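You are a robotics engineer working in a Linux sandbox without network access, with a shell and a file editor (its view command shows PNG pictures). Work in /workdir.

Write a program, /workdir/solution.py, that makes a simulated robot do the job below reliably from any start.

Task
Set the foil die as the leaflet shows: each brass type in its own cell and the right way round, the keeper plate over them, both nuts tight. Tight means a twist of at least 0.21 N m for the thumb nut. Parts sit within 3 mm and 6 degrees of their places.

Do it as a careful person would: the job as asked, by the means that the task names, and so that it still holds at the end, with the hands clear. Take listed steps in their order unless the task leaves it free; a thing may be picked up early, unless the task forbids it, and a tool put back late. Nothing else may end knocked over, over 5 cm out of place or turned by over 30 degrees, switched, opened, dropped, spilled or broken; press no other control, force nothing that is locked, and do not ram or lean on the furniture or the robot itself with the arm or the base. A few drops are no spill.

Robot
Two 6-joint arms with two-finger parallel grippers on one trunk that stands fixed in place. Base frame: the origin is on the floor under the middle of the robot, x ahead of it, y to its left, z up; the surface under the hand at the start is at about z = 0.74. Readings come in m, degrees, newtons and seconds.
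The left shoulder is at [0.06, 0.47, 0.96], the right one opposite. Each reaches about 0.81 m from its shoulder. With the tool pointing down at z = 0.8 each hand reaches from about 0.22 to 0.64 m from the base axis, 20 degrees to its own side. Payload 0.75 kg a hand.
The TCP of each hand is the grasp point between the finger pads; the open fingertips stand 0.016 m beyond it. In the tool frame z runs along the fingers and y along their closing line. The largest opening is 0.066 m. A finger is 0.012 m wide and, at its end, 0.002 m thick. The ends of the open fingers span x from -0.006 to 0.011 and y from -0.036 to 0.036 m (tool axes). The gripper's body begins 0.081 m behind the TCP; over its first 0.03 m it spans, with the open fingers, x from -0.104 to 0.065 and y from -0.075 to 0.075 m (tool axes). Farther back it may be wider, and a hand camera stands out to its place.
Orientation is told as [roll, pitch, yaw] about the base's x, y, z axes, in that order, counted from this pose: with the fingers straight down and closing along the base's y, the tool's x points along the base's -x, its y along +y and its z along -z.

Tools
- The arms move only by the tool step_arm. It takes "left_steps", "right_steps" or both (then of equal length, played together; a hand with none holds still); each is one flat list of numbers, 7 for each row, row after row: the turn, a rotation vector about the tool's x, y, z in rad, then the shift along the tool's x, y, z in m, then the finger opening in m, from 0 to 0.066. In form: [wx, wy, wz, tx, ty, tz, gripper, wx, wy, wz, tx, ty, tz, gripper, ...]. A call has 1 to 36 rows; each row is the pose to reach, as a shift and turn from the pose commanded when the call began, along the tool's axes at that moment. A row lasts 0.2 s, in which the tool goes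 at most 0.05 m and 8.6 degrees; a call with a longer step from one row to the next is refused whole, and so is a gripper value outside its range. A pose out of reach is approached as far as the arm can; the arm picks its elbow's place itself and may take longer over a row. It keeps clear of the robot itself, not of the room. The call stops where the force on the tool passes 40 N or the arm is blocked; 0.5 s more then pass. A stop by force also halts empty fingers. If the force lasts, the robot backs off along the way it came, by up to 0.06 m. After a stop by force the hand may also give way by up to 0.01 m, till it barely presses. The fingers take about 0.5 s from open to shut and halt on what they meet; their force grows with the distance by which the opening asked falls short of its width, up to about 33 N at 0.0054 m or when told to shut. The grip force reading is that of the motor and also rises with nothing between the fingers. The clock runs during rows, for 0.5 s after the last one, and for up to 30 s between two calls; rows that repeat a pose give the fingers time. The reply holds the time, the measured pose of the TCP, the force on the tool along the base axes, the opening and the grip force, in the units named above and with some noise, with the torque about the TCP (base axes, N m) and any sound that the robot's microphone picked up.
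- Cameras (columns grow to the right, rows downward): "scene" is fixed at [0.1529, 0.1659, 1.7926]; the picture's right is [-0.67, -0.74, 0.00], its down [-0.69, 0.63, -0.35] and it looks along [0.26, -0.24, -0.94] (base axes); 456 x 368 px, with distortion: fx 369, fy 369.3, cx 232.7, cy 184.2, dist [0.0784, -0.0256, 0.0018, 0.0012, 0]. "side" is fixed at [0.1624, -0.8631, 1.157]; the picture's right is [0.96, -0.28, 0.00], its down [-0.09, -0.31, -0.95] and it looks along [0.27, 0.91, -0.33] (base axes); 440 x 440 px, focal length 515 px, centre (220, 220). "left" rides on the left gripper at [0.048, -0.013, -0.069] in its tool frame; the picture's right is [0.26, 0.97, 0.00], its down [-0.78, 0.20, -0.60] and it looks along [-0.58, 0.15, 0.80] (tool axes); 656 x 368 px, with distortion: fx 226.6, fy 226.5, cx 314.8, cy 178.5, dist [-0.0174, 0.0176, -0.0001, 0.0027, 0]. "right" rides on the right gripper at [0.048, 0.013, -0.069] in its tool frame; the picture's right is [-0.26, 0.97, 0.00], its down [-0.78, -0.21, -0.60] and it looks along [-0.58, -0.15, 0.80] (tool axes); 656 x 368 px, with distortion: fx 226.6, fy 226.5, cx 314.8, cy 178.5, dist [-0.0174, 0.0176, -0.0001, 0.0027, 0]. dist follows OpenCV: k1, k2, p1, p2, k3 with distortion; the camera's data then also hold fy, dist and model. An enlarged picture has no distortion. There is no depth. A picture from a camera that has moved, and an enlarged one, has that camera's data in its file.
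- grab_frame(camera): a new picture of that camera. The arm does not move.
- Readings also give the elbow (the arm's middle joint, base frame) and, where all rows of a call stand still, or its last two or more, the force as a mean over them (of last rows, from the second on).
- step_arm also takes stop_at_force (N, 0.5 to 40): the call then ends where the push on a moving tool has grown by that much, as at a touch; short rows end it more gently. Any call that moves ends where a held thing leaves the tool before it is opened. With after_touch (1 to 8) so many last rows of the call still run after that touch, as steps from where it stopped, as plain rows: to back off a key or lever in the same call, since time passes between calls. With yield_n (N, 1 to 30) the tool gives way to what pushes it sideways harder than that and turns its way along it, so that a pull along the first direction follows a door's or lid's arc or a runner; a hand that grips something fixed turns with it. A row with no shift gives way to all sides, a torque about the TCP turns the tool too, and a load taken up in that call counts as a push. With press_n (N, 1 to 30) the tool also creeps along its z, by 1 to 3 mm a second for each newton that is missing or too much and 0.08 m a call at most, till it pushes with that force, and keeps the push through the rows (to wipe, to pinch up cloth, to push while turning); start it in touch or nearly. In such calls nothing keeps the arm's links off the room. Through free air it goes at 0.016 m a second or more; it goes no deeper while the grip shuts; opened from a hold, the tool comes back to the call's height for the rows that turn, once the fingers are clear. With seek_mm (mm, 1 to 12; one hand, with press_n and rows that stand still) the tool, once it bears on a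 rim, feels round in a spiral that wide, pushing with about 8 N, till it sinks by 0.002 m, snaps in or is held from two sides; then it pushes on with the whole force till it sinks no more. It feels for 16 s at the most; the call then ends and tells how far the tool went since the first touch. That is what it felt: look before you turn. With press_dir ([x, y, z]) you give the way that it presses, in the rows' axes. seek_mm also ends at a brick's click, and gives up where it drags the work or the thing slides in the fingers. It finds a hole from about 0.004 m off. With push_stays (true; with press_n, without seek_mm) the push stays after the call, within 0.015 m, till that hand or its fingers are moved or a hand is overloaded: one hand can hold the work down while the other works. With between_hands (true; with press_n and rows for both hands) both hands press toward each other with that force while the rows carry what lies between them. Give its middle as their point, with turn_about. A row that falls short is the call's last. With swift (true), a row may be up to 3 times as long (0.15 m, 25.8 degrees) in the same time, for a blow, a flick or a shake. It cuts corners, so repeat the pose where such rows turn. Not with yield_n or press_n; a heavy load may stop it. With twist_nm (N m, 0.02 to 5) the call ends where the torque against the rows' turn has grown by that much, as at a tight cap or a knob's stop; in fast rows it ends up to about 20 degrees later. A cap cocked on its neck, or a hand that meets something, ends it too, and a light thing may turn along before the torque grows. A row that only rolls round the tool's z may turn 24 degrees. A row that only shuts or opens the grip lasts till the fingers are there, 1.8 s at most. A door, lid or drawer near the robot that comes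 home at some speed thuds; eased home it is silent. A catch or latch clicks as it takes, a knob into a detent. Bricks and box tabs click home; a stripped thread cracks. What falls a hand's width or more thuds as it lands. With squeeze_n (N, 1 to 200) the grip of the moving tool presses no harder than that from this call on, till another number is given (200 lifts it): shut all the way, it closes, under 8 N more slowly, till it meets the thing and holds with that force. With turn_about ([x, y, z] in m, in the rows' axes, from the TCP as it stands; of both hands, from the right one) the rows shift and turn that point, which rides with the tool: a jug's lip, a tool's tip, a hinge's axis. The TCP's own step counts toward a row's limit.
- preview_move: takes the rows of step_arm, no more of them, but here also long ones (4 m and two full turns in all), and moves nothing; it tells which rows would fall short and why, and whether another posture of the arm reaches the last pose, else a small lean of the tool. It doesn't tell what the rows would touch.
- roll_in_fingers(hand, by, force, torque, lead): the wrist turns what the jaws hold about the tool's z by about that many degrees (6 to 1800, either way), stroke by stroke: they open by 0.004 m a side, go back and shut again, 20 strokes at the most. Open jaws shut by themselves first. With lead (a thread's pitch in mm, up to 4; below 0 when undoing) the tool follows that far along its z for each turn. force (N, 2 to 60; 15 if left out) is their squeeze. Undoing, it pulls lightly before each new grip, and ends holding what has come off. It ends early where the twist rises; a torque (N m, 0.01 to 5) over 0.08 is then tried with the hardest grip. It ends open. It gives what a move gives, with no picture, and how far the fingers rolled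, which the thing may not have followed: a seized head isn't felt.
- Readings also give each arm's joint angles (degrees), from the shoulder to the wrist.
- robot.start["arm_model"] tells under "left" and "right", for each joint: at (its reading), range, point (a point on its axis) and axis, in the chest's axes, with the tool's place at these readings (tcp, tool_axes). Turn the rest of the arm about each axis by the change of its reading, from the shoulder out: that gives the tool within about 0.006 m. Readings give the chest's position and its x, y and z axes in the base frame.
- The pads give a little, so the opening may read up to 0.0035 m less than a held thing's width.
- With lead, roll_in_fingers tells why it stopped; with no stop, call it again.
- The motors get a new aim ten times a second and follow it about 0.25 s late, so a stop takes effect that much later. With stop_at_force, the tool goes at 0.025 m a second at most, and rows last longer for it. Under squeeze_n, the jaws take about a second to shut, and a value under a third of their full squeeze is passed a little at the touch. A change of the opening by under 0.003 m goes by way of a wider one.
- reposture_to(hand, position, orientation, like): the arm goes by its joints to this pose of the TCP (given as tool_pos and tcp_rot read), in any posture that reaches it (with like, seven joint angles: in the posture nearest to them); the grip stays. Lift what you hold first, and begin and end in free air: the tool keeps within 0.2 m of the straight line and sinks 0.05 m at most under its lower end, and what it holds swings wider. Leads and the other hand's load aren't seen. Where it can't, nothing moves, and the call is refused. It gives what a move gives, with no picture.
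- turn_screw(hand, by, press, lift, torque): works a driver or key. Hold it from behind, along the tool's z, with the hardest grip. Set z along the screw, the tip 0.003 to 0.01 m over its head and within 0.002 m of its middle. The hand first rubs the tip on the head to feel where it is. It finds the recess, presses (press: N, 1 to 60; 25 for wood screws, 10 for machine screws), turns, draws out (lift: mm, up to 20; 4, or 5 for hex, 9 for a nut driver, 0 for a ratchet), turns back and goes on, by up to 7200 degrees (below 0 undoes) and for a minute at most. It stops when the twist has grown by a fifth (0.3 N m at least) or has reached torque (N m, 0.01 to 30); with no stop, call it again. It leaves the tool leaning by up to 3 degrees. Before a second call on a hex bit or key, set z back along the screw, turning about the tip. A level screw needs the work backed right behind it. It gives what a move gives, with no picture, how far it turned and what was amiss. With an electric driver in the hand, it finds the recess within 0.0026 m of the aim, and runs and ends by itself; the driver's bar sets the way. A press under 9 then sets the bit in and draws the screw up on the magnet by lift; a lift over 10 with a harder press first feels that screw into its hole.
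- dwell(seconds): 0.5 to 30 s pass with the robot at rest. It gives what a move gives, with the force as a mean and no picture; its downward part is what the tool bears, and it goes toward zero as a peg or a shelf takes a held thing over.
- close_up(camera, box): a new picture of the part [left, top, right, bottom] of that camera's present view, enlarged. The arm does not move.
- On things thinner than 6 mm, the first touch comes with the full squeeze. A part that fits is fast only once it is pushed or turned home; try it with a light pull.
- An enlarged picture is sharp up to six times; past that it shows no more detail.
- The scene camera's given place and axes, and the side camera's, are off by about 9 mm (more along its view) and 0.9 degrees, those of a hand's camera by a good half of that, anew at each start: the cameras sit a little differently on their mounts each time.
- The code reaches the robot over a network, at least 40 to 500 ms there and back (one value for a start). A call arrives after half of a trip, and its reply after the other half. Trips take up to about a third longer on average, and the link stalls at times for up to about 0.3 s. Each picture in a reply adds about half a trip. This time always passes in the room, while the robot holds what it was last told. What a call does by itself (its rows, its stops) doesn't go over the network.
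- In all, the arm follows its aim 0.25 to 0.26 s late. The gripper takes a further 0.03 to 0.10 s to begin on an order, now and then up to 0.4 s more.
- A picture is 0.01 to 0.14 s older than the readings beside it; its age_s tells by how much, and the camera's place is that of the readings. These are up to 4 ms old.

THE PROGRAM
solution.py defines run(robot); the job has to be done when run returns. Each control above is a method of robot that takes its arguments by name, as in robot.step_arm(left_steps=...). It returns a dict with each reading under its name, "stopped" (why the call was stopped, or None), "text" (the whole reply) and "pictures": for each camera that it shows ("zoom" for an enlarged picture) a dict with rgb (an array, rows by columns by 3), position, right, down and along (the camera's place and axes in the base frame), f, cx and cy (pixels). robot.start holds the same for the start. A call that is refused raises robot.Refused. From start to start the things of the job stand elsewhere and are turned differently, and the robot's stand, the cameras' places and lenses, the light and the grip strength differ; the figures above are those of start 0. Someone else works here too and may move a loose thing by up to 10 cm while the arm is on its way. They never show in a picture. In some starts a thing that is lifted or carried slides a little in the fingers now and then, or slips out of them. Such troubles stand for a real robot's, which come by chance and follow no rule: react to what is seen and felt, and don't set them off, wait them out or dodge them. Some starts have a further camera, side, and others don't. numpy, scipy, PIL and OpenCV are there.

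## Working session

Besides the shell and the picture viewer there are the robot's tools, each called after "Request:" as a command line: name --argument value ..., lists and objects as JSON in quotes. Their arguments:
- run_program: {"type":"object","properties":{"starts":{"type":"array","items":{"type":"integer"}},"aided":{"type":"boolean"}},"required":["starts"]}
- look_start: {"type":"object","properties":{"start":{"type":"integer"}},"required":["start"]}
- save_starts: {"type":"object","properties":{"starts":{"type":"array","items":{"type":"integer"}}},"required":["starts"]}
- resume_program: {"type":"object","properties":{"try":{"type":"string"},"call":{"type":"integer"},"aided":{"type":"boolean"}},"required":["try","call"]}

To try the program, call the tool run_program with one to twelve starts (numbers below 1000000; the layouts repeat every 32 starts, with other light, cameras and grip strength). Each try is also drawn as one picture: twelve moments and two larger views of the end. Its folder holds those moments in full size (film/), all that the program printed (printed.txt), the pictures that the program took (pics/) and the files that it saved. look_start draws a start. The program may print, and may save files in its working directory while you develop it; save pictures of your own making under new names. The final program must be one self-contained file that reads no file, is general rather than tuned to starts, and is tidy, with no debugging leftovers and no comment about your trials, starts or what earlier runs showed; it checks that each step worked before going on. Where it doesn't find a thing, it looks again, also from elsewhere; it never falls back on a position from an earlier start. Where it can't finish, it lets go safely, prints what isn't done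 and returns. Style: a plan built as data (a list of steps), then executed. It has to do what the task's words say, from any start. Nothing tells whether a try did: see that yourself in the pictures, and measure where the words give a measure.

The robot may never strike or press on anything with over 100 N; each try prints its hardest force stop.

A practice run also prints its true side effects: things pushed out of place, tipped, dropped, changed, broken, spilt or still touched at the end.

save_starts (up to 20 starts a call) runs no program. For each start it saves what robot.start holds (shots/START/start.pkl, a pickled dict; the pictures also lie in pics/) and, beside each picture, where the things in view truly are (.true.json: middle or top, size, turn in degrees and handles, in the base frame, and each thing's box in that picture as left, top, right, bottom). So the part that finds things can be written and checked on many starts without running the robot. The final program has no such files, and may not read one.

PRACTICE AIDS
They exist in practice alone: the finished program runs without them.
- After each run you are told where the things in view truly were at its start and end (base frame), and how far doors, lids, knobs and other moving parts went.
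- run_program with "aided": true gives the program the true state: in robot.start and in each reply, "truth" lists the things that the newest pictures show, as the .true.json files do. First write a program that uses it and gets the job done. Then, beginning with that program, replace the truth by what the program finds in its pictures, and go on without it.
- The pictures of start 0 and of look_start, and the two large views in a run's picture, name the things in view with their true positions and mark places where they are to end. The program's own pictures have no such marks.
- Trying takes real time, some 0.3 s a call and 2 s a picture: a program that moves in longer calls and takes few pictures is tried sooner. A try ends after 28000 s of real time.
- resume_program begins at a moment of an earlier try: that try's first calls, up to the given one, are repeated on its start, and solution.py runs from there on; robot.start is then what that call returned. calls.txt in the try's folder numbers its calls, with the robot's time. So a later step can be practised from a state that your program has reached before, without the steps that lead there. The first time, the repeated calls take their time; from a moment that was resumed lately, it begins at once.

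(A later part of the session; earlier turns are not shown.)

```bash
cd /workdir && cat src/40_die.py src/45_type.py src/47_keeper_nut.py src/48_parts.py src/50_calibration.py | cut -c1-220
```

```text
# ---------------------------------------------------------------- the die
# Its frame: the middle of its top face, x away from the robot, y to the left.

DIE_HALF, DIE_HEIGHT = (0.06, 0.14), 0.0174
CELL_HALF, CELL_PITCH, CELL_DEPTH = (0.0156, 0.00864), 0.02012, 0.0074
CELLS = ([(0.031, (3.5 - k) * CELL_PITCH) for k in range(8)] + [(-0.031, (2 - k) * CELL_PITCH) for k in range(5)])
STUDS, STUD_HEIGHT = [(0, 0.121), (0, -0.121)], 0.02
DIE_BOXES = ([((-DIE_HALF[0], -DIE_HALF[1], -DIE_HEIGHT), (*DIE_HALF, 0)), ((-0.05, -0.165, -0.02), (0.05, 0.165, -0.01))]
             + [((x - 0.004, y - 0.004, 0), (x + 0.004, y + 0.004, STUD_HEIGHT)) for x, y in STUDS])
DIE_CORNERS = box_corners((-DIE_HALF[0], -DIE_HALF[1], 0), (*DIE_HALF, 0))
DIE_EDGES = np.vstack([outline(rectangle(0, 0, *DIE_HALF), 0, -1, 0.005)]
                      + [outline(rectangle(*cell, *CELL_HALF), 0, 1, 0.003, 0.001) for cell in CELLS])


def die_template(cell):
    return drawing(np.add(DIE_HALF, 0.015), cell, 0,
                   [(rectangle(0, 0, *DIE_HALF), 1)] + [(rectangle(*c, *CELL_HALF), 0.3) for c in CELLS])


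def die_model(view, pose):
    return [(DIE_EDGES, "grey", None)]


def fit_die(view, guesses):
    """The empty die's best fit. Its rows look much the same one cell further on, so those places are tried too."""
    return max((Fit([view], pose @ shift(y=aside), die_model, spread(20, 20, 6, 6), (10, 7, 5, 3, 2))
                for pose in guesses for aside in (0, -CELL_PITCH, CELL_PITCH)), key=lambda fit: fit.count)


def search_die(view, guess, room, yaws, scales):
    cell = 0.002
    starts = match_turned(view, "red", guess, np.add(DIE_HALF, room), cell, die_template(cell), yaws, scales, border=50)
    return fit_die(view, [guess] + [pose for _, pose in starts[:3]])


# ---------------------------------------------------------------- the types
# A type's frame: the middle of its sole, x toward the head of its glyph, z up.

FOOT = ((-0.015, -0.008, 0), (0.015, 0.008, 0.007))
BODY = ((-0.011, -0.008, 0), (0.011, 0.008, 0.025))
FACE = 0.0265
TYPE_CORNERS = np.vstack([box_corners(*FOOT), box_corners(*BODY)])

# Outlines of the glyphs as cast (mirrored), in tenths of a mm; a slash begins a hole.
GLYPH_OUTLINES = {
    "A": "91,-18 91,18 -91,69 -91,38 -46,26 -46,-26 -91,-38 -91,-69 / 58,0 -15,-18 -15,18",
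    "B": "91,15 87,34 79,46 69,55 58,59 33,59 19,54 11,46 5,38 -2,53 -13,63 -27,68 -47,69 -59,66 -68,62 -80,50 "
         "-88,34 -91,17 -91,-69 91,-69 / -62,-36 -62,13 -60,22 -52,31 -39,35 -32,35 -23,32 -16,25 -11,11 -12,-36 / "
         "18,-36 18,11 23,19 28,24 34,26 49,25 55,22 60,16 62,8 62,-36",
    "C": "-67,-51 -52,-60 -24,-68 25,-68 43,-64 56,-59 76,-44 89,-19 92,-8 90,20 85,36 76,49 63,60 47,67 41,67 "
         "32,41 46,34 52,27 58,18 61,10 61,-3 57,-16 44,-28 27,-35 8,-38 -18,-37 -31,-34 -43,-28 -52,-20 -60,-6 "
         "-61,9 -54,25 -45,34 -28,41 -39,68 -44,69 -61,61 -73,51 -82,40 -89,25 -92,13 -90,-13 -84,-30 -77,-41",
    "I": "91,-20 91,20 -91,20 -91,-20",
    "K": "91,-37 11,-37 91,27 91,65 15,4 -91,70 -91,32 -10,-19 -26,-37 -91,-37 -91,-69 91,-69",
    "M": "91,-30 -37,0 91,30 91,69 -91,69 -91,43 44,43 -91,11 -91,-11 44,-43 -91,-43 -91,-69 91,-69",
    "N": "91,-69 91,-29 -43,38 91,38 91,69 -91,69 -91,29 42,-38 -91,-38 -91,-69",
    "R": "91,-69 91,20 87,34 82,44 73,53 59,60 50,62 30,62 21,61 2,53 -5,48 -14,31 -91,70 -91,33 -24,0 -24,-36 "
         "-91,-36 -91,-69 / 10,14 13,20 17,25 29,30 41,30 49,27 58,17 61,9 61,-36 9,-36",
    "S": "-76,-52 -70,-58 -51,-68 -44,-69 -36,-37 -47,-32 -56,-24 -62,-12 -63,11 -60,20 -54,30 -47,35 -36,36 "
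         "-27,32 -19,21 -4,-33 2,-44 10,-53 20,-58 33,-62 54,-61 66,-56 79,-46 85,-36 91,-11 91,16 85,40 76,52 "
         "63,61 49,64 41,33 52,28 59,20 64,7 64,-7 61,-16 56,-23 50,-28 41,-28 33,-26 27,-20 9,40 1,53 -5,59 "
         "-18,67 -27,69 -45,69 -61,65 -77,53 -85,41 -88,30 -91,15 -91,-18 -85,-38",
    "o": "-24,-51 -10,-54 9,-54 31,-48 38,-43 47,-34 52,-24 56,-9 56,8 52,26 40,43 28,50 14,54 -10,54 -20,52 "
         "-34,46 -47,33 -54,19 -56,9 -56,-10 -49,-30 -45,-36 -35,-45 / -35,4 -30,15 -22,21 -6,24 4,25 24,20 31,15 "
         "35,5 35,-3 32,-12 24,-20 13,-23 -11,-24 -21,-21 -31,-14 -35,-7",
    "8": "-72,-54 -62,-59 -52,-63 -32,-64 -21,-61 -11,-55 -4,-48 4,-33 10,-43 18,-52 34,-58 47,-60 63,-56 70,-52 "
         "80,-43 86,-33 90,-19 92,9 85,33 73,50 63,56 53,58 32,58 18,51 11,44 6,34 -2,45 -14,57 -23,61 -42,64 "
         "-61,60 -73,52 -82,42 -88,28 -91,17 -90,-19 -82,-42 / -62,-16 -65,-10 -65,7 -62,16 -53,24 -40,26 -20,23 "
         "-14,17 -10,9 -9,-8 -12,-16 -19,-22 -26,-26 -45,-26 -52,-24 / 20,-13 17,-6 17,6 22,16 25,19 32,22 54,20 "
         "58,18 64,11 66,4 66,-5 61,-16 58,-19 48,-23 36,-23 25,-18",
    "diamond": "92,0 0,70 -92,0 0,-70 / -35,0 0,26 35,0 0,-26",
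}
GLYPHS = {name: [np.array([point.split(",") for point in loop.split()], float) / 1e4 for loop in text.split("/")]
          for name, text in GLYPH_OUTLINES.items()}
GLYPH_EDGES = {name: np.vstack([outline(loop, FACE, -1, 0.001) for loop in loops]) for name, loops in GLYPHS.items()}
# The leaflet's setting, cell by cell: the far row from left to right, then the near row.
SETTING = ["K", "S", "A", "C", "M", "I", "R", "B", "diamond", "8", "o", "N", "diamond"]
EITHER_WAY_ROUND = ("I", "N", "o", "diamond")


def box_silhouette(low, high, eye, step):
    """The edges of a box that stand against the background as seen from `eye`."""
    sides, middle, edges = np.array([low, high]), np.add(low, high) / 2, []
    facing = np.array([eye < sides[0], eye > sides[1]])
    for axis, m, n in itertools.product(range(3), (0, 1), (0, 1)):
        i, j = (axis + 1) % 3, (axis + 2) % 3
        if facing[m, i] != facing[n, j]:
            ends = sides.copy()
            ends[:, i], ends[:, j] = sides[m, i], sides[n, j]
            edges.append(edge(*ends, middle - ends.mean(0), step, 0.0007))
    return np.vstack(edges)


def beside(view, pose, edges, corners):
    """Those edge points that lie off a convex body in the picture."""
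    hull = cv2.convexHull(np.float32(view.pixels(carry(pose, corners))))
    points = view.pixels(carry(pose, edges[:, :3] - 0.03 * edges[:, 6:]))
    return edges[[cv2.pointPolygonTest(hull, u, False) < 0 for u in points.tolist()]]


def type_silhouette(view, pose):
    eye = (inv(pose) @ view.pose)[:3, 3]
    return np.vstack([beside(view, pose, box_silhouette(*box, eye, 0.0012), box_corners(*other))
                      for box, other in ((FOOT, BODY), (BODY, FOOT))])


def type_model(glyph):
    def model(view, pose):
        face_shows = (inv(pose) @ view.pose)[2, 3] > FACE + 0.015
        return [(type_silhouette(view, pose), "warm", None)] + [(GLYPH_EDGES[glyph], "red", None)] * int(face_shows)
    return model


@functools.lru_cache(None)
def glyph_template(glyph, cell):
    return drawing((0.01, 0.0072), cell, 0, [(loop, float(k == 0)) for k, loop in enumerate(GLYPHS[glyph])])


def glyph_likeness(view, pose, glyph):
    """How well the picture shows this glyph on a type at this pose; 1 at best."""
    cell = 0.00025
    face = view.plan("red", pose @ shift(z=FACE), (0.01, 0.0072), cell)
    return float(cv2.matchTemplate(face, glyph_template(glyph, cell), cv2.TM_CCOEFF_NORMED)[0, 0])


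def read_type(view, guess, room, glyphs=tuple(GLYPHS), yaws=np.arange(0, 360, 10) * DEG, doubt=spread(3, 1.5, 0.5, 8)):
    """The type within `room` of a guessed pose: its likeness, glyph and fit."""
    cell, matches = 0.0006, []
    for yaw in yaws:
        face = guess @ turn(2, yaw) @ shift(z=FACE)
        plan = view.plan("red", face, np.add((0.01, 0.0072), room), cell)
        for glyph in glyphs:
            score, offset = best_match(plan, glyph_template(glyph, cell), cell)
            matches.append((score, glyph, face @ shift(*offset, -FACE)))
    matches.sort(key=lambda match: -match[0])
    results, tried = [], []
    for score, glyph, pose in matches:
        if len(tried) == 4 or score < matches[0][0] - 0.2:
            break
        if not any(glyph == other and pose[:3, 0] @ ahead > 0.8 for other, ahead in tried):
            tried.append((glyph, pose[:3, 0]))
            fit = Fit([view], pose, type_model(glyph), doubt, view.reaches(pose, 0.0012))
            results.append((glyph_likeness(view, fit.pose, glyph), glyph, fit))
    return max(results, key=lambda result: result[0])


# ---------------------------------------------------------------- the keeper and the nuts
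# The keeper's frame: the middle of its top face, x toward the long window. A nut's: the middle of its sole.

KEEPER_HALF, KEEPER_THICKNESS, RAIL_HEIGHT = (0.054, 0.138), 0.0035, 0.014
WINDOWS = [rectangle(0.031, 0, 0.0124, 0.0795), rectangle(-0.031, 0, 0.0124, 0.0497)]
PLATE = ((-KEEPER_HALF[0], -KEEPER_HALF[1], -KEEPER_THICKNESS), (*KEEPER_HALF, 0))
HANDLE = ((-0.007, -0.016, 0), (0.007, 0.016, 0.01))
RACK = ((-0.058, -0.106, 0), (0.058, 0.106, RAIL_HEIGHT))
NUT_RADIUS, NUT_HOLE, NUT_HEIGHT, PITCH = 0.014, 0.0045, 0.02, 0.00125
NUT = ((-0.0125, -0.0125, 0), (0.0125, 0.0125, NUT_HEIGHT))
NUT_EDGES = np.vstack([ring(0, 0, NUT_HEIGHT, 0.01293, -1, 48), ring(0, 0, NUT_HEIGHT, NUT_HOLE, 1)])


def keeper_model(view, pose):
    """The plate's outline and windows: the lower edge of each wall that faces the camera, else the upper one."""
    eye, edges = (inv(pose) @ view.pose)[:3, 3], []
    for corners, sign in ((rectangle(0, 0, *KEEPER_HALF), 1), (WINDOWS[0], -1), (WINDOWS[1], -1)):
        rim = outline(corners, 0, sign, 0.004, 0.003)
        rim[:, 2] -= KEEPER_THICKNESS * (((eye - rim[:, :3]) * rim[:, 6:]).sum(1) > 0)
        edges.append(rim)
    return [(np.vstack(edges), "blue", None)]


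def search_keeper(view, guess, room, yaws, doubt=spread(5, 5, 1, 3)):
    """The keeper's best fit, with the mat or with brass showing through its windows."""
    cell, half, starts = 0.002, np.add(KEEPER_HALF, 0.008), []
    for channel, through in (("cool", 0.7), ("blue", 0.25)):
        template = drawing(half, cell, 1, [(rectangle(0, 0, *KEEPER_HALF), 0)] + [(window, through) for window in WINDOWS])
        starts += match_turned(view, channel, guess, half + room, cell, template, yaws, border=80)[:2]
    return max((Fit([view], pose, keeper_model, doubt, view.reaches(pose, 0.005)) for _, pose in starts),
               key=lambda fit: fit.count)


def fit_keeper(views, guess):
    """The keeper's pose from several views, and the share of its edges that each of them then shows."""
    def best(starts):
        return max((Fit(views, start, keeper_model, spread(8, 8, 5, 3), (12, 8, 5, 4)) for start in starts),
                   key=lambda fit: fit.count).pose

    pose = best([guess] + [search_keeper(view, shift(z=rise) @ guess, 0.03, np.arange(-4, 5, 2) * DEG, spread(5, 6, 4, 3)).pose
                           for view in views[:2] for rise in (-0.01, 0.005, 0.02)])
    pose = best([pose @ shift(y=along) for along in np.arange(-3, 4) * 0.007])
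    return pose, [Fit([view], pose, keeper_model, spread(2, 2, 0.5, 0.5), (6, 4, 3, 2)).share for view in views]


def read_nut(view, guess, room, doubt):
    """The nut within `room` of a guessed pose: its likeness and fit."""
    cell = 0.0005
    template = drawing((0.016, 0.016), cell, 0, [(NUT_EDGES[:48, :2], 1), (NUT_EDGES[48:, :2], 0)])
    score, face = match_turned(view, "red", guess @ shift(z=NUT_HEIGHT), np.add((0.016, 0.016), room), cell,
                               template, [0])[0]
    pose = face @ shift(z=-NUT_HEIGHT)
    return score, Fit([view], pose, lambda *_: [(NUT_EDGES, "red", None)], doubt, view.reaches(pose, 0.0015))


# ---------------------------------------------------------------- the loose parts

Grip = collections.namedtuple("Grip", "hold width lean")
MIDDLE = (0, 0, 0.012)


def make_grip(height, heading, lean, width):
    """The fingertips 2 mm past a point on the part's axis; angles in degrees."""
    return Grip(shift(z=height) @ leaning(heading * DEG, lean * DEG) @ shift(z=0.002) @ inv(TIP), width, lean * DEG)


def solid(*sections):
    """The faces of a convex body from its level sections (outline, height), the lowest first."""
    loops = [np.column_stack([corners, np.full(len(corners), z)]) for corners, z in sections]
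    walls = [np.array([a[k - 1], a[k], b[k], b[k - 1]]) for a, b in zip(loops, loops[1:]) for k in range(len(a))]
    return [loops[0][::-1], *walls, loops[-1]]


def disc(radius):
    return ring(0, 0, 0, radius, 1, 20)[:, :2]


def brassness(red, green, blue):
    return np.clip(((green - blue) / (green + blue + 10) - 0.2) / 0.15, -1, 1)


class Part:
    """A loose thing: where it was last seen, and whether it is in its place.

    Each kind gives the boxes that it fills, its grips, and the turns about its axis that leave it the same. Small parts
    also give their faces (lower body, upper body), how they can come to rest, and how else they may be put down.
    """

    boxes, grips, spins, weight, sure = [], [], [np.eye(4)], 0.0, 0.8
    bodies, rests, releases = [], [], []

    def __init__(self, name, near):
        self.name, self.near, self.pose, self.done = name, np.array(near), None, False
        self.points = np.array([point for low, high in self.boxes for point in itertools.product(
            *(np.linspace(a, b, int((b - a) / 0.025) + 2) for a, b in zip(low, high)))])

    def lose(self):
        """Forgets the pose, but not where to begin looking."""
        if self.pose is not None:
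            self.near = self.pose[:2, 3].copy()
        self.pose, self.done = None, False

    def upright(self):
        return tilt_of(self.pose) < 25 * DEG

    def stands(self):
        """Whether the part is upright on the mat."""
        return self.upright() and self.pose[2, 3] < TABLE + 0.005

    def footing(self, pose):
        """The point under the part's middle, level with its lowest point."""
        return np.r_[carry(pose, MIDDLE)[:2], carry(pose, np.vstack(sum(self.bodies, [])))[:, 2].min()]

    def attitudes(self, tilts, step):
        """The part resting on the origin with these tilts, turned by every `step` degrees."""
        return [turn(2, yaw * DEG) @ frame(pos=-self.footing(tilt)) @ tilt for tilt in tilts for yaw in range(0, 360, step)]


class Type(Part):
    boxes = [FOOT, BODY, ((-0.009, -0.007, 0.02), (0.009, 0.007, FACE))]
    leans = [-42, -28, -14, 0, 12, 22, 29, 35, 42, *range(50, 311, 10)]
    grips = [make_grip(0.016, heading, (lean + 180) % 360 - 180, 0.022 if heading % 180 else 0.016)
             for heading, lean in itertools.product((90, -90, 0, 180), leans) if not (heading % 180 and 80 < lean < 280)]
    bodies = [solid(*((rectangle(0, 0, *box[1][:2]), z) for _, _, z in box)) for box in (FOOT, BODY)]
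    rests = [np.eye(4), turn(0, 90 * DEG), turn(1, 103 * DEG), turn(0, np.pi)]
    releases = [turn(axis, sign * tilt * DEG) for axis, tilt in ((0, 15), (1, 18), (0, 90), (1, 103)) for sign in (1, -1)]
    colour = staticmethod(brassness)

    def coloured(self, face, mirrored):
        return face is not self.bodies[1][-1]

    def read(self, view, pose, room, held=False):
        options = ((0,), spread(2, 2, 3, 2)) if held else ()
        score, _, fit = read_type(view, pose, room, (self.name,), *options)
        if self.name in EITHER_WAY_ROUND and fit.pose[:3, 0] @ pose[:3, 0] < 0:
            fit.pose = fit.pose @ turn(2, np.pi)
        return score, fit


class Nut(Part):
    boxes, sure = [NUT], 0.7
    grips = [make_grip(0.0125, 0, lean, 2 * NUT_RADIUS) for lean in range(-170, 181, 10)]
    spins = [turn(2, yaw * DEG) for yaw in range(0, 360, 30)]
    bodies = [solid((disc(0.0088), 0), (disc(0.0088), 0.0055)) + solid((disc(NUT_HOLE), 0))[:1],
              solid((disc(0.0088), 0.0055), (disc(NUT_RADIUS), 0.0075), (disc(0.0138), NUT_HEIGHT))
              + solid((disc(NUT_HOLE), NUT_HEIGHT))[1:]]
    rests = [turn(1, tilt * DEG) for tilt in (0, 46, 90, 180)]
    releases = [turn(1, tilt * DEG) for tilt in (15, 90)]

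    @staticmethod
    def colour(red, green, blue):
        grey = np.clip((0.12 - (blue - red) / (blue + red + 10)) / 0.08, -1, 1)
        return np.minimum(np.minimum(grey, -brassness(red, green, blue)), np.clip(red / 25 - 3, -1, 1))

    def coloured(self, face, mirrored):
        """Bright steel shows grey where it mirrors the ceiling."""
        return mirrored[2] > 0

    def read(self, view, pose, room, held=False):
        return read_nut(view, pose, room, spread(2, 2, 3, 0.1) if held else spread(3, 1.5, 0.5, 0.1))


class Keeper(Part):
    boxes, weight = [PLATE, HANDLE], 2.3
    grips = [make_grip(0.0065, 0, lean, 0.032) for lean in (18, 24, 30, 34, 38, 42, 45)]

    def read(self, view, pose, room, held=False):
        fit = Fit([view], pose, keeper_model, spread(2, 2, 2, 1) if held else spread(room / MM / 3, 2, 0.5, 2),
                  (12, 8, 5, 3, 2))
        return 2 * fit.share, fit


# ---------------------------------------------------------------- finding a part that lies anyhow

# Scores of a match: below FAINT there is no such part; above CLEAR there is no need to search on.
FAINT, CLEAR = 45, 80


def grain(image, soft):
    """The direction of an image's edges, the same for a rise and a fall; steps well under `soft` count little."""
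    across, down = (cv2.Sobel(image, cv2.CV_32F, k, 1 - k).reshape(*image.shape[:2], -1) / 8 for k in (1, 0))
    strength = (across ** 2 + down ** 2).sum(2) + soft ** 2
    return np.dstack([(across ** 2 - down ** 2).sum(2) / strength, (2 * across * down).sum(2) / strength])


def halved(*layers):
    return cv2.GaussianBlur(np.float32(np.dstack(layers)), (0, 0), 1.2)[::2, ::2]


def portrait(view, plane, part, pose):
    """The grain and colour that a part at this pose would show, in mm on a plane that faces the camera."""
    image, eye, distance = np.zeros((105, 105, 2), np.float32), (inv(pose) @ view.pose)[:3, 3], view.distance(plane)
    onto = inv(plane) @ pose
    for body in part.bodies[::1 if eye[2] > 0.0065 else -1]:
        corners = np.array([face[:3] for face in body])
        normals = np.cross(corners[:, 1] - corners[:, 0], corners[:, 2] - corners[:, 1])
        normals /= norm(normals, axis=1)[:, None]
        rays = corners[:, 0] - eye
        slopes = (normals * rays).sum(1)
        mirrored = (rays - 2 * slopes[:, None] * normals) @ pose[:3, :3].T
        for k in np.flatnonzero(slopes < 0):
            points = carry(onto, body[k])
            at = points[:, :2] * distance / (distance - points[:, 2:]) / (MM / 2) + 52
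            cv2.fillConvexPoly(image, np.round(at * 16).astype(np.int32),
                               (1.0 + 7 * k % 11, float(part.coloured(body[k], mirrored[k]))), shift=4)
    return halved(grain(image[..., 0].copy(), 0.1), image[..., 1])


def evidence(view, plane, part, half, known):
    """The grain and the part's colour in a picture; where known things of that colour lie, they say little."""
    taken = np.zeros_like(view.hidden)
    for points in known:
        view.hull(points, taken)
    free, shown = (cv2.erode(view.redraw(np.float32(mask == 0), plane, (half, half), MM / 2), np.ones((5, 5)))
                   for mask in (taken, view.hidden))
    rgb = [view.plan(channel, plane, (half, half), MM / 2) for channel in ("red", "green", "blue")]
    return halved(grain(np.log(np.dstack(rgb) + 10), 0.05) * ((0.4 + 0.6 * free) * shown)[..., None],
                  0.1 * np.minimum(part.colour(*rgb), 0.1 + 0.9 * free) * shown)


def match_part(views, part, place, attitudes, room, levels, known):
    """The score and pose of the best match among these attitudes, within `room` of a place and on these levels."""
    steps = np.linspace(-room, room, 2 * int(room / 0.0015) + 3)
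    places = np.array(list(itertools.product(place[0] + steps, place[1] + steps, levels)))
    sights = []
    for view in views:
        plane = view.facing(place + MIDDLE)
        points = carry(inv(plane), places + MIDDLE)
        at = np.round(points[:, :2] / (1 - points[:, 2:] / view.distance(plane)) / MM).astype(int)
        sights.append((view, plane, at + abs(at).max(), evidence(view, plane, part, (abs(at).max() + 26) * MM, known)))
    best = -np.inf, None
    for attitude in attitudes:
        scores = 0
        for view, plane, at, picture in sights:
            template = portrait(view, plane, part, frame(pos=place) @ attitude)
            match = cv2.dilate(cv2.matchTemplate(picture, template, cv2.TM_CCORR), np.ones((3, 3)))
            scores += (match[at[:, 1], at[:, 0]] - 0.15 * np.square(template[..., :2]).sum()) / len(views)
        if scores.max() > best[0]:
            best = scores.max(), frame(pos=places[scores.argmax()]) @ attitude
    return best


def search_part(views, part, place, room, known):
    """The score and pose of a small part that rests near a place, on the mat or on something."""
    levels = TABLE + np.arange(0, 0.04, 0.0035)
    for room, step in ((room, 15), (0.009, 10), (0.004, 5)):
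        score, pose = match_part(views, part, place, part.attitudes(part.rests, step), room, levels, known)
        place = part.footing(pose)
    return score, pose


# ---------------------------------------------------------------- calibration

def finger_model(opening):
    """The fingertips' outline as the hand's camera sees it, in the tool frame."""
    y = opening / 2
    one = np.vstack([edge((0.009, y + 0.0016, 0.016), (0.0132, y + 0.0098, -0.004), (0.3, 1, 0.3), 0.0015, 0.001),
                     edge((-0.001, y, 0.016), (-0.0073, y + 0.00174, -0.004), (-0.5, -1, 0), 0.0015, 0.001),
                     edge((-0.001, y, 0.016), (0.009, y, 0.016), (0, -1, 0.5), 0.0008, 0.001)])
    edges = np.vstack([one, one * np.tile((1, -1, 1), 3)])
    return lambda view, pose: [(edges, "blue", np.zeros_like(view.hidden))]


def calibrate_fingers(arm):
    """Finds where the fingertips truly are as seen from the hand's camera, against the mat."""
    view = arm.look(carry(arm.tool(), finger_points(OPEN)[:, :2].reshape(-1, 3)), 0.012)
    model = finger_model(arm.reading("opening"))
    steps = (-0.006, 0, 0.006)
    fits = [Fit([view], view.pose @ shift(x, y, z) @ inv(arm.told_mount), model, spread(10, 10, 0.5, 0.5),
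                (24, 14, 8, 4, 2)) for x in steps for y in steps for z in steps]
    best = max(fits, key=lambda fit: fit.count)
    dbg('fingers', arm.side, best.count, best.share, to_twist(inv(view.pose) @ best.pose @ arm.told_mount) * 1000)
    if best.share < 0.6:
        raise Trouble(f"the {arm.side} fingertips are not seen")
    arm.tool_in_camera = inv(view.pose) @ best.pose


def fit_joints(arm, die, sightings):
    """Fits the arm's errors to sightings of the die; gives each sighting's misfit in standard deviations."""
    doubt = np.r_[spread(15, 8, 0.7, 1.5), np.array([2, 1.5, 1.5, 3, 3, 3]) * DEG, spread(6, 6, 0.6, 0.6)]

    def residual(errors):
        arm.set_errors(errors)
        misses = [scale @ to_twist(inv(die) @ arm.camera(q) @ seen) for q, seen, scale in sightings]
        return np.r_[np.ravel(misses), errors / doubt]

    errors = least_squares(residual, arm.errors, 5, soft=3)
    return norm(residual(errors)[:-18].reshape(-1, 6), axis=1)


def sighting(arm, view, fit):
    doubt = inv(fit.weight) + np.diag(spread(0.4, 0.4, 0.15, 0.12) ** 2)
    return arm.q, inv(view.pose) @ fit.pose, np.linalg.cholesky(inv(doubt)).T
```

```bash
cd /workdir && cat src/60_bench.py; cat dev_head.py dev_tail.py e17.py
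```

```text
# ---------------------------------------------------------------- the bench

HOVER = 0.05
TABLE_MIDDLE, TABLE_HALF = np.array([0.48, 0]), np.array([0.3, 0.62])
PLATFORM = ((-0.5, -1, 0), (0.175, 1, 0.85))
BOARD, BOARD_SLANT = ((0, -0.215, 0), (0.1, 0.215, 0.33)), 24 * DEG


class Obstacles:
    """Boxes, each given with the pose of its body."""

    def __init__(self, bodies):
        boxes = [(pose, np.array(box)) for pose, boxes in bodies for box in boxes]
        self.inverses = inv(np.array([pose @ shift(*box.mean(0)) for pose, box in boxes]))
        self.halves = np.array([(box[1] - box[0]) / 2 for _, box in boxes])

    def gap(self, points):
        """The least distance of these points from any box."""
        local = points @ self.inverses[:, :3, :3].transpose(0, 2, 1) + self.inverses[:, None, :3, 3]
        beyond = abs(local) - self.halves[:, None]
        return (norm(np.maximum(beyond, 0), axis=2) + np.minimum(beyond.max(2), 0)).min()


class Bench:
    """What is known of the bench, and the looks and free moves that all steps share."""

    def __init__(self, robot):
        self.robot = robot
        self.arms = [Arm(robot, side) for side in SIGN]
        self.scene = camera_pose(robot.start["pictures"]["scene"])
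        self.fixed = [(np.eye(4), [PLATFORM, ((-1, -1, 0), (2, 1, TABLE))])]
        self.die, self.board, self.spots = None, None, []
        self.types = [Type(glyph, TABLE_MIDDLE + cell) for glyph, cell in zip(SETTING, CELLS)]
        self.nuts = [Nut("nut", TABLE_MIDDLE + stud) for stud in STUDS]
        self.keeper = Keeper("keeper", TABLE_MIDDLE)
        self.working, self.shunned = None, []
        self.load, self.grip, self.hold, self.origin = None, None, None, None

    def lying(self, but=None):
        """The parts whose places are known and that no hand holds."""
        return [part for part in self.types + self.nuts + [self.keeper]
                if part.pose is not None and part not in (but, self.load)]

    def obstacles(self, but=None):
        """All that stands in a hand's way but this part; the keeper's rack counts with the keeper."""
        fixed = [(pose, boxes) for pose, boxes in self.fixed if but is not self.keeper or boxes != [RACK]]
        return Obstacles(fixed + [(part.pose, part.boxes) for part in self.lying(but)])

    def nearer_arm(self, point):
        return min(self.arms, key=lambda arm: norm(arm.shoulder - point))

    def park(self, arm):
        q = arm.joints(shift(0.3, 0.58 * SIGN[arm.side], 0.95) @ leaning(0, 10 * DEG))
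        if self.board is None:
            arm.reposture(q)
        else:
            self.travel(arm, q)
        self.working = None

    def clear_hands(self):
        if self.working:
            self.park(self.working)

    def travel(self, arm, q):
        """Swings an arm to joint angles in an arc that clears everything; the other arm makes room first."""
        if q is None:
            raise Trouble(f"beyond the {arm.side} arm's reach")
        if self.working is not arm:
            self.clear_hands()
        self.working = arm
        points, obstacles = hand_points(max(arm.opening, 0.02)), self.obstacles()
        if self.load:
            points = np.vstack([points, carry(inv(self.hold), self.load.points)])
        need = min(0.025, *(obstacles.gap(carry(arm.tool(end), points)) - 0.002 for end in (arm.q, q)))
        for rise in (0, 2, 4, 7, 11, 16, 23, 32):
            path = arm.arc(q, rise * DEG)
            if all(obstacles.gap(carry(arm.tool(way), points)) > need for way in path):
                return arm.follow(path, hold=2)
        raise Trouble(f"no free way for the {arm.side} arm")

    def postures(self, arm, target, distances, room):
        """Joint angles for looking at a target from above that leave the open hand this much room."""
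        obstacles = self.obstacles()
        return np.array([q for q, slant in arm.viewpoints(target, distances)
                         if slant < 52 * DEG and obstacles.gap(carry(arm.tool(q), hand_points(OPEN))) > room])

    def views_round(self, points, margin, distances):
        """Pictures of these points from above and from two more sides, by the nearer hand."""
        target = np.reshape(points, (-1, 3)).mean(0)
        arm = self.nearer_arm(target)
        postures = self.postures(arm, target, distances, 0.04)
        if not len(postures):
            return []
        rays = np.array([arm.camera(q)[:3, 3] - target for q in postures])
        effort = 2 * norm(rays, axis=1) - 2 * arm.in_sight(points, postures)
        rays /= norm(rays, axis=1)[:, None]
        views, gain, arm.opening = [], 2 * rays[:, 2], OPEN
        for _ in range(3):
            k = np.argmax(gain - effort - 0.08 * norm(postures - arm.q, axis=1))
            gain = np.minimum(gain, norm(rays - rays[k], axis=1))
            self.travel(arm, postures[k])
            views.append(arm.look(points, margin))
        return views

    def overlook(self, points=None, margin=0.0):
        """A picture from the scene camera, enlarged round these points."""
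        box = View(self.robot.start["pictures"]["scene"], self.scene).box_round(points, margin)
        return View(self.robot.close_up(camera="scene", box=box)["pictures"]["zoom"], self.scene)

    def lookouts(self):
        """Ways to see the whole bench: the scene camera, and then each hand's camera from high above."""
        yield self.overlook
        for arm in self.arms:
            self.clear_hands()
            self.working = arm
            arm.reposture(arm.joints(shift(0.4, 0.15 * SIGN[arm.side], 1.05) @ leaning(0, 25 * DEG, np.pi / 2 * SIGN[arm.side])))
            yield arm.look

    def mask_types(self, view):
        """Marks the types that are set as hiding what lies behind them."""
        for part in self.types:
            if part.done:
                view.hide(carry(part.pose, part.points))
        return view

    def look_at(self, arm, part, margin):
        """A picture of a part from a hand's camera, with the parts before it marked as hiding."""
        view = arm.look(carry(part.pose, part.points), margin)
        for other in self.lying(part):
            if other is not self.keeper and view.distance(other.pose) < view.distance(part.pose):
                view.hide(carry(other.pose, other.points))
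        return view


class Finding(Bench):
    """Finding the things, and calibrating the arms on the die."""

    def find_die(self):
        """Parks the arms and finds the die from above; all places then count from this die."""
        for arm in self.arms:
            self.park(arm)
        top, cell = TABLE + DIE_HEIGHT, 0.004
        for look in self.lookouts():
            rough = match_turned(look(), "red", flat(*TABLE_MIDDLE, top), (0.25, 0.45), cell, die_template(cell),
                                 np.arange(-20, 21, 4) * DEG, border=50)[0][1]
            view = look(carry(rough, DIE_CORNERS), 0.03)
            fit = search_die(view, rough, 0.03, np.arange(-4, 5, 2) * DEG, (1,))
            if fit.share > 0.5:
                self.die = flat(*view.on_level(view.pixels(fit.pose[:3, 3]), top), yaw_of(fit.pose))
                if not self.working:
                    self.scene = frame(pos=(self.die - fit.pose)[:3, 3]) @ self.scene
                self.keeper.near = carry(self.die, (0.15, 0, 0))[:2]
                return
        raise Trouble("the die is not found")

    def find_keeper(self):
        self.clear_hands()
        top = TABLE + RAIL_HEIGHT + KEEPER_THICKNESS
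        for look, room in ((look, room) for look in self.lookouts() for room in (0.08, 0.16, 0.25)):
            guess = flat(*self.keeper.near, top)
            rough = search_keeper(look(guess[:3, 3], 0.1 + room), guess, room, np.arange(-40, 41, 4) * DEG).pose
            view = self.mask_types(look(carry(rough, self.keeper.points), 0.015))
            fit = search_keeper(view, rough, 0.012, (-0.03, 0, 0.03), spread(5, 5, 3, 3))
            dbg('find keeper', fit.count, round(fit.share, 2), mmdeg(fit.pose))
            if fit.share > 0.35 and fit.count > 70:
                self.keeper.pose = flat(*view.on_level(view.pixels(fit.pose[:3, 3]), top), yaw_of(fit.pose))
                return
        raise Trouble("the keeper is not found")

    def find_leaflet(self):
        """The leaflet's board leans back behind the keeper; its lower edge gives its place."""
        cell = 0.003
        template = drawing((0.018, 0.25), cell, 0, [(rectangle(0.05, 0, 0.05, BOARD[1][1]), 1)])
        guess = flat(*carry(self.die, (0.27, 0, 0))[:2], TABLE, yaw_of(self.die))
        for look in self.lookouts():
            score, foot = match_turned(look(), "red", guess, (0.1, 0.42), cell, template, np.arange(-6, 7) * DEG, border=50)[0]
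            dbg('leaflet', score, mmdeg(foot))
            if score > 0.8:
                self.board = foot @ turn(1, BOARD_SLANT)
                rack = flat(*self.keeper.pose[:2, 3], TABLE, yaw_of(self.keeper.pose))
                self.fixed += [(self.die, DIE_BOXES), (self.board, [BOARD]), (rack, [RACK])]
                return
        raise Trouble("the leaflet is not found")

    def calibrate(self, arm):
        """Views the empty die from very different postures, and fits an arm's errors to what is seen."""
        self.park(arm)
        calibrate_fingers(arm)
        postures = self.postures(arm, self.die[:3, 3], (0.2, 0.28), 0.06)
        chosen = [postures[np.argmin(norm(postures - arm.q, axis=1))]]
        while len(chosen) < 10:
            apart = norm((postures[:, None] - chosen) * (3, 2, 2, 1, 1, 0.4), axis=2).min(1)
            chosen.append(postures[np.argmax(apart)])
        sightings, misfits = [], np.zeros(0)
        while chosen:
            self.travel(arm, chosen.pop(int(np.argmin([abs(q - arm.q).sum() for q in chosen]))))
            view = arm.look(carry(self.die, DIE_CORNERS), 0.03 if len(sightings) < 3 else 0.008)
            fit = fit_die(view, [self.die])
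            if len(sightings) < 3 or fit.share < 0.7:
                fit = search_die(view, fit.pose if fit.share > 0.6 else self.die, 0.07, np.arange(-12, 13, 3) * DEG, (0.92, 1, 1.08))
            dbg('die', arm.side, fit.count, round(fit.share, 2), mmdeg(inv(self.die) @ fit.pose))
            if fit.share > 0.6 and fit.count > 100:
                sightings.append(sighting(arm, view, fit))
                misfits = fit_joints(arm, self.die, sightings)
        dbg('misfit', misfits, arm.errors * np.repeat([1000, 1 / DEG, 1 / DEG, 1 / DEG, 1000, 1 / DEG], 3))
        if (misfits < 4).sum() < 7:
            arm.set_errors(np.zeros(18))
            raise Trouble(f"the {arm.side} camera's views of the die do not agree")

    def bright_spots(self, view):
        """Places on the open mat where something small stands out, the clearest first."""
        cell = 0.002
        red = view.plan("red", flat(*TABLE_MIDDLE, TABLE + 0.02), TABLE_HALF, cell, border=100)
        red = np.log(cv2.GaussianBlur(red, (0, 0), 3) + 5)
        lift = red - cv2.morphologyEx(red, cv2.MORPH_OPEN, np.ones((25, 25)))
        rows, columns = np.nonzero((lift == cv2.dilate(lift, np.ones((13, 13)))) & (lift > 0.15))
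        order = np.argsort(-lift[rows, columns])
        spots = np.column_stack([columns, rows])[order] * cell - TABLE_HALF + TABLE_MIDDLE
        fixed = Obstacles(self.fixed[1:])
        view.hide(carry(self.board, box_corners(*BOARD)))
        return [spot for spot in spots
                if fixed.gap(np.array([[*spot, TABLE + 0.008]])) > 0.002 and view.sees(view.pixels([*spot, TABLE + 0.02]))]

    def survey(self):
        """Finds from above the types and nuts that stand on the mat, and notes the spots that show something else."""
        self.clear_hands()
        spots, found, self.spots = self.bright_spots(self.overlook()), [], []
        while spots:
            view = self.overlook(np.array([*spots[0], TABLE]), 0.02)
            shown = [k == 0 or view.sees(view.pixels([*spot, TABLE + 0.02]), rim=0.03 * view.f / view.distance(self.die))
                     for k, spot in enumerate(spots)]
            for spot in itertools.compress(spots, shown):
                score, name, fit = read_type(view, flat(*spot, TABLE), 0.014)
                if score < 0.8:
                    name, (score, fit) = "nut", self.nuts[0].read(view, flat(*spot, TABLE), 0.014)
                dbg('spot', spot * 1000, name, round(score, 2), round(fit.share, 2), fit.pose[:3, 3] * 1000)
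                if score < 0.8:
                    self.spots.append(spot)
                elif all(norm(fit.pose[:3, 3] - pose[:3, 3]) > 0.012 for _, pose in found):
                    found.append((name, fit.pose))
            spots = [spot for spot, seen in zip(spots, shown) if not seen]
        loose = [part for part in self.types + self.nuts if not part.done]
        for part in loose:
            part.lose()
        pairs = [(part, pose) for part in loose for name, pose in found if name == part.name]
        for part, pose in sorted(pairs, key=lambda pair: norm(pair[0].near - pair[1][:2, 3])):
            if part.pose is None and not any(other.pose is pose for other in loose):
                part.pose = pose

    def lookalikes(self, part):
        """The corners of the known things that have this part's colour."""
        known = [carry(other.pose, other.points) for other in self.lying(part) if type(other) is type(part)]
        if part in self.nuts:
            known += [carry(self.board, box_corners(*BOARD))] + [carry(self.die, DIE_CORNERS)] * (not self.keeper.done)
        return known

    def search_at(self, part, place, room):
        """The score and pose of what looks most like this part near a place, as a hand sees it from three sides."""
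        views = self.views_round(place + MIDDLE, 0.04, (0.17, 0.22, 0.3))
        if not views:
            return 0, None
        score, pose = search_part(views, part, place, room, self.lookalikes(part))
        dbg('search', part.name, place * 1000, 'score', round(score), 'tilt', round(tilt_of(pose) / DEG), part.footing(pose) * 1000)
        for view in views: keep('search ' + part.name, view, pose)
        if score > FAINT and part in self.types and tilt_of(pose) < DEG:
            likeness, glyph, fit = read_type(views[0], pose, 0.005)
            dbg('  read', glyph, round(likeness, 2))
            if likeness > 0.8 and glyph != part.name:
                for other in [other for other in self.types if other.name == glyph and other.pose is None][:1]:
                    other.pose = fit.pose
                return 0, None
        return score, pose

    def inspect(self, part):
        """Sees how a small part rests, about where it is thought to be."""
        score, pose = self.search_at(part, part.footing(part.pose), 0.02)
        if score < FAINT:
            part.lose()
            raise Trouble(f"the {part.name} is not where it was")
        part.pose = pose

    def hunt(self, part):
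        """Searches with the hands for a small part: at unexplained spots, and all round where it last was."""
        steps = np.arange(-4, 5) * 0.06
        grid = [place for place in part.near + list(itertools.product(steps, steps))
                if (abs(place - TABLE_MIDDLE) < TABLE_HALF).all()]
        places = sorted([(norm(place - part.near) - bonus, *place) for group, bonus in ((self.spots, 0.15), (grid, 0))
                         for place in group])
        best = 0, None
        for k, (_, x, y) in enumerate(places[:45]):
            best = max(best, self.search_at(part, np.array([x, y, TABLE + 0.01]), 0.033), key=lambda find: find[0])
            if best[0] > max(FAINT, CLEAR - 4 * k):
                part.pose = best[1]
                return
        raise Trouble(f"the {part.name} is not found")



import pickle as _pk, time as _tm, traceback as _tb, builtins as _bi
_LOG=open('log.txt','w',buffering=1)
def dbg(*a): _bi.print(*a,file=_LOG)
def mmdeg(m): return (to_twist(m)*np.repeat([1000,1/DEG],3)).round(1)
_VF=open('views.pkl','wb'); _NF=open('notes.pkl','wb')
def keep(name,v,pose=None):
    _pk.dump((name,dict(rgb=cv2.imencode('.png',v.rgb)[1],f=v.f,cx=v.centre[0],cy=v.centre[1]),v.pose,cv2.imencode('.png',v.hidden)[1],pose,REC.n),_VF); _VF.flush(); return v
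def note(*a): _pk.dump((REC.n,)+a,_NF); _NF.flush()
class _P(_pk.Pickler):
    def persistent_id(s,o):
        if o is REC: return 'robot'
        if isinstance(o,type) and o.__name__ in globals() and globals()[o.__name__] is o: return 'cls:'+o.__name__
class _U(_pk.Unpickler):
    def persistent_load(s,p): return REC if p=='robot' else globals()[p[4:]]
def checkpoint(job,label):
    dbg('== call',REC.n,label,'t',REC.t,'real',round(_tm.time()-REC.t0))
    with open(f'state_{REC.n}.pkl','wb') as f: _P(f).dump((job.__dict__,REC.n))
def restore(cls,run,call,first=None):
    """state of an earlier run; `first` is the whole try that holds robot.start"""
    REC.start=_pk.load(open(f'/workdir/runs/{run}/rec.pkl','rb'))[2] if first is None else _pk.load(open(f'/workdir/runs/{first}/rec.pkl','rb'))[2]
    d,REC.n=_U(open(f'/workdir/runs/{run}/state_{call}.pkl','rb')).load()
    job=cls(REC); arms=job.arms; job.__dict__.update(d)
    for a,b in zip(arms,job.arms):
        for k,v in a.__dict__.items(): b.__dict__.setdefault(k,v)
    return job
np.set_printoptions(precision=2,suppress=True,linewidth=220)
class _Rec:
    def __init__(s,r): s._r=r; s.start=r.start; s.Refused=r.Refused; s.n=0; s.t=0; s.t0=_tm.time(); s.f=open('rec.pkl','wb'); _pk.dump(('start',{},r.start),s.f)
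    def __getattr__(s,n):
        def call(**k):
            r=getattr(s._r,n)(**k); s.n+=1; s.t=r.get('time',s.t)
            q=dict(r); q['pictures']={c:dict(p,rgb=None) for c,p in r.get('pictures',{}).items()}
            _pk.dump((n,k,q),s.f); s.f.flush()
            if r.get('stopped'): dbg('  #%d STOPPED'%s.n,n,r['stopped'])
            for l in r['text'].split('\n'):
                if 'reach' in l or 'sound' in l.lower() or 'heard' in l or 'microph' in l: dbg('  #%d'%s.n,l)
            return r
        return call
def side_look(name,points,margin):
    if 'side' not in REC.start['pictures']: return
    p=REC.start['pictures']['side']; pose=camera_pose(p)
    keep(name,View(REC.close_up(camera='side',box=View(p,pose).box_round(points,margin))['pictures']['zoom'],pose))

_run=run
def run(robot):
    global REC
    REC=_Rec(robot); t=_tm.time()
    try: _run(REC)
    except Exception: dbg(_tb.format_exc()); _bi.print(_tb.format_exc()[-300:])
    dbg('real time',round(_tm.time()-t),'calls',REC.n)
def run(robot):
    job=restore(Job,'033_start102',825)
    for stud in (1,0):
        nut=job.nuts[stud]; above=shift(z=.035)
        arm,stroke=job.plan_stroke(stud)
        arm.opening=.039
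        job.travel(arm,arm.joints(above@nut.pose@stroke[28],0))
        job.measure_nut(arm,stud)
        mid=nut.pose@stroke[28]; 
        arm.glide(mid); arm.settle(mid,.002,2); arm.set_opening(0)
        def at(a):
            arm.glide(nut.pose@turn(2,a*DEG)@stroke[28],hold=5,free=False)
            r=arm.reply; tw=-np.dot(arm.reading("torque"),arm.tool()[:3,2])
            d=robot.dwell(seconds=1.0); tw2=-np.dot(d[arm.side+'_torque'],arm.tool()[:3,2])
            c=robot.close_up(camera=arm.side,box=[200,100,450,300])
            ns=[t for t in c.get('truth',[]) if 'nut' in str(t)]
            dbg(stud,a,round(tw,2),round(tw2,2),arm.reading('opening'),round(arm.q[5]/DEG,1),str(ns)[:400] if a==0 else [t.get('turn') for t in ns])
        for a in list(range(0,25,2))+list(range(22,-41,-2))*(stud==1): at(a)
        arm.set_opening(.039); arm.glide(shift(z=.04)@arm.tool())
```

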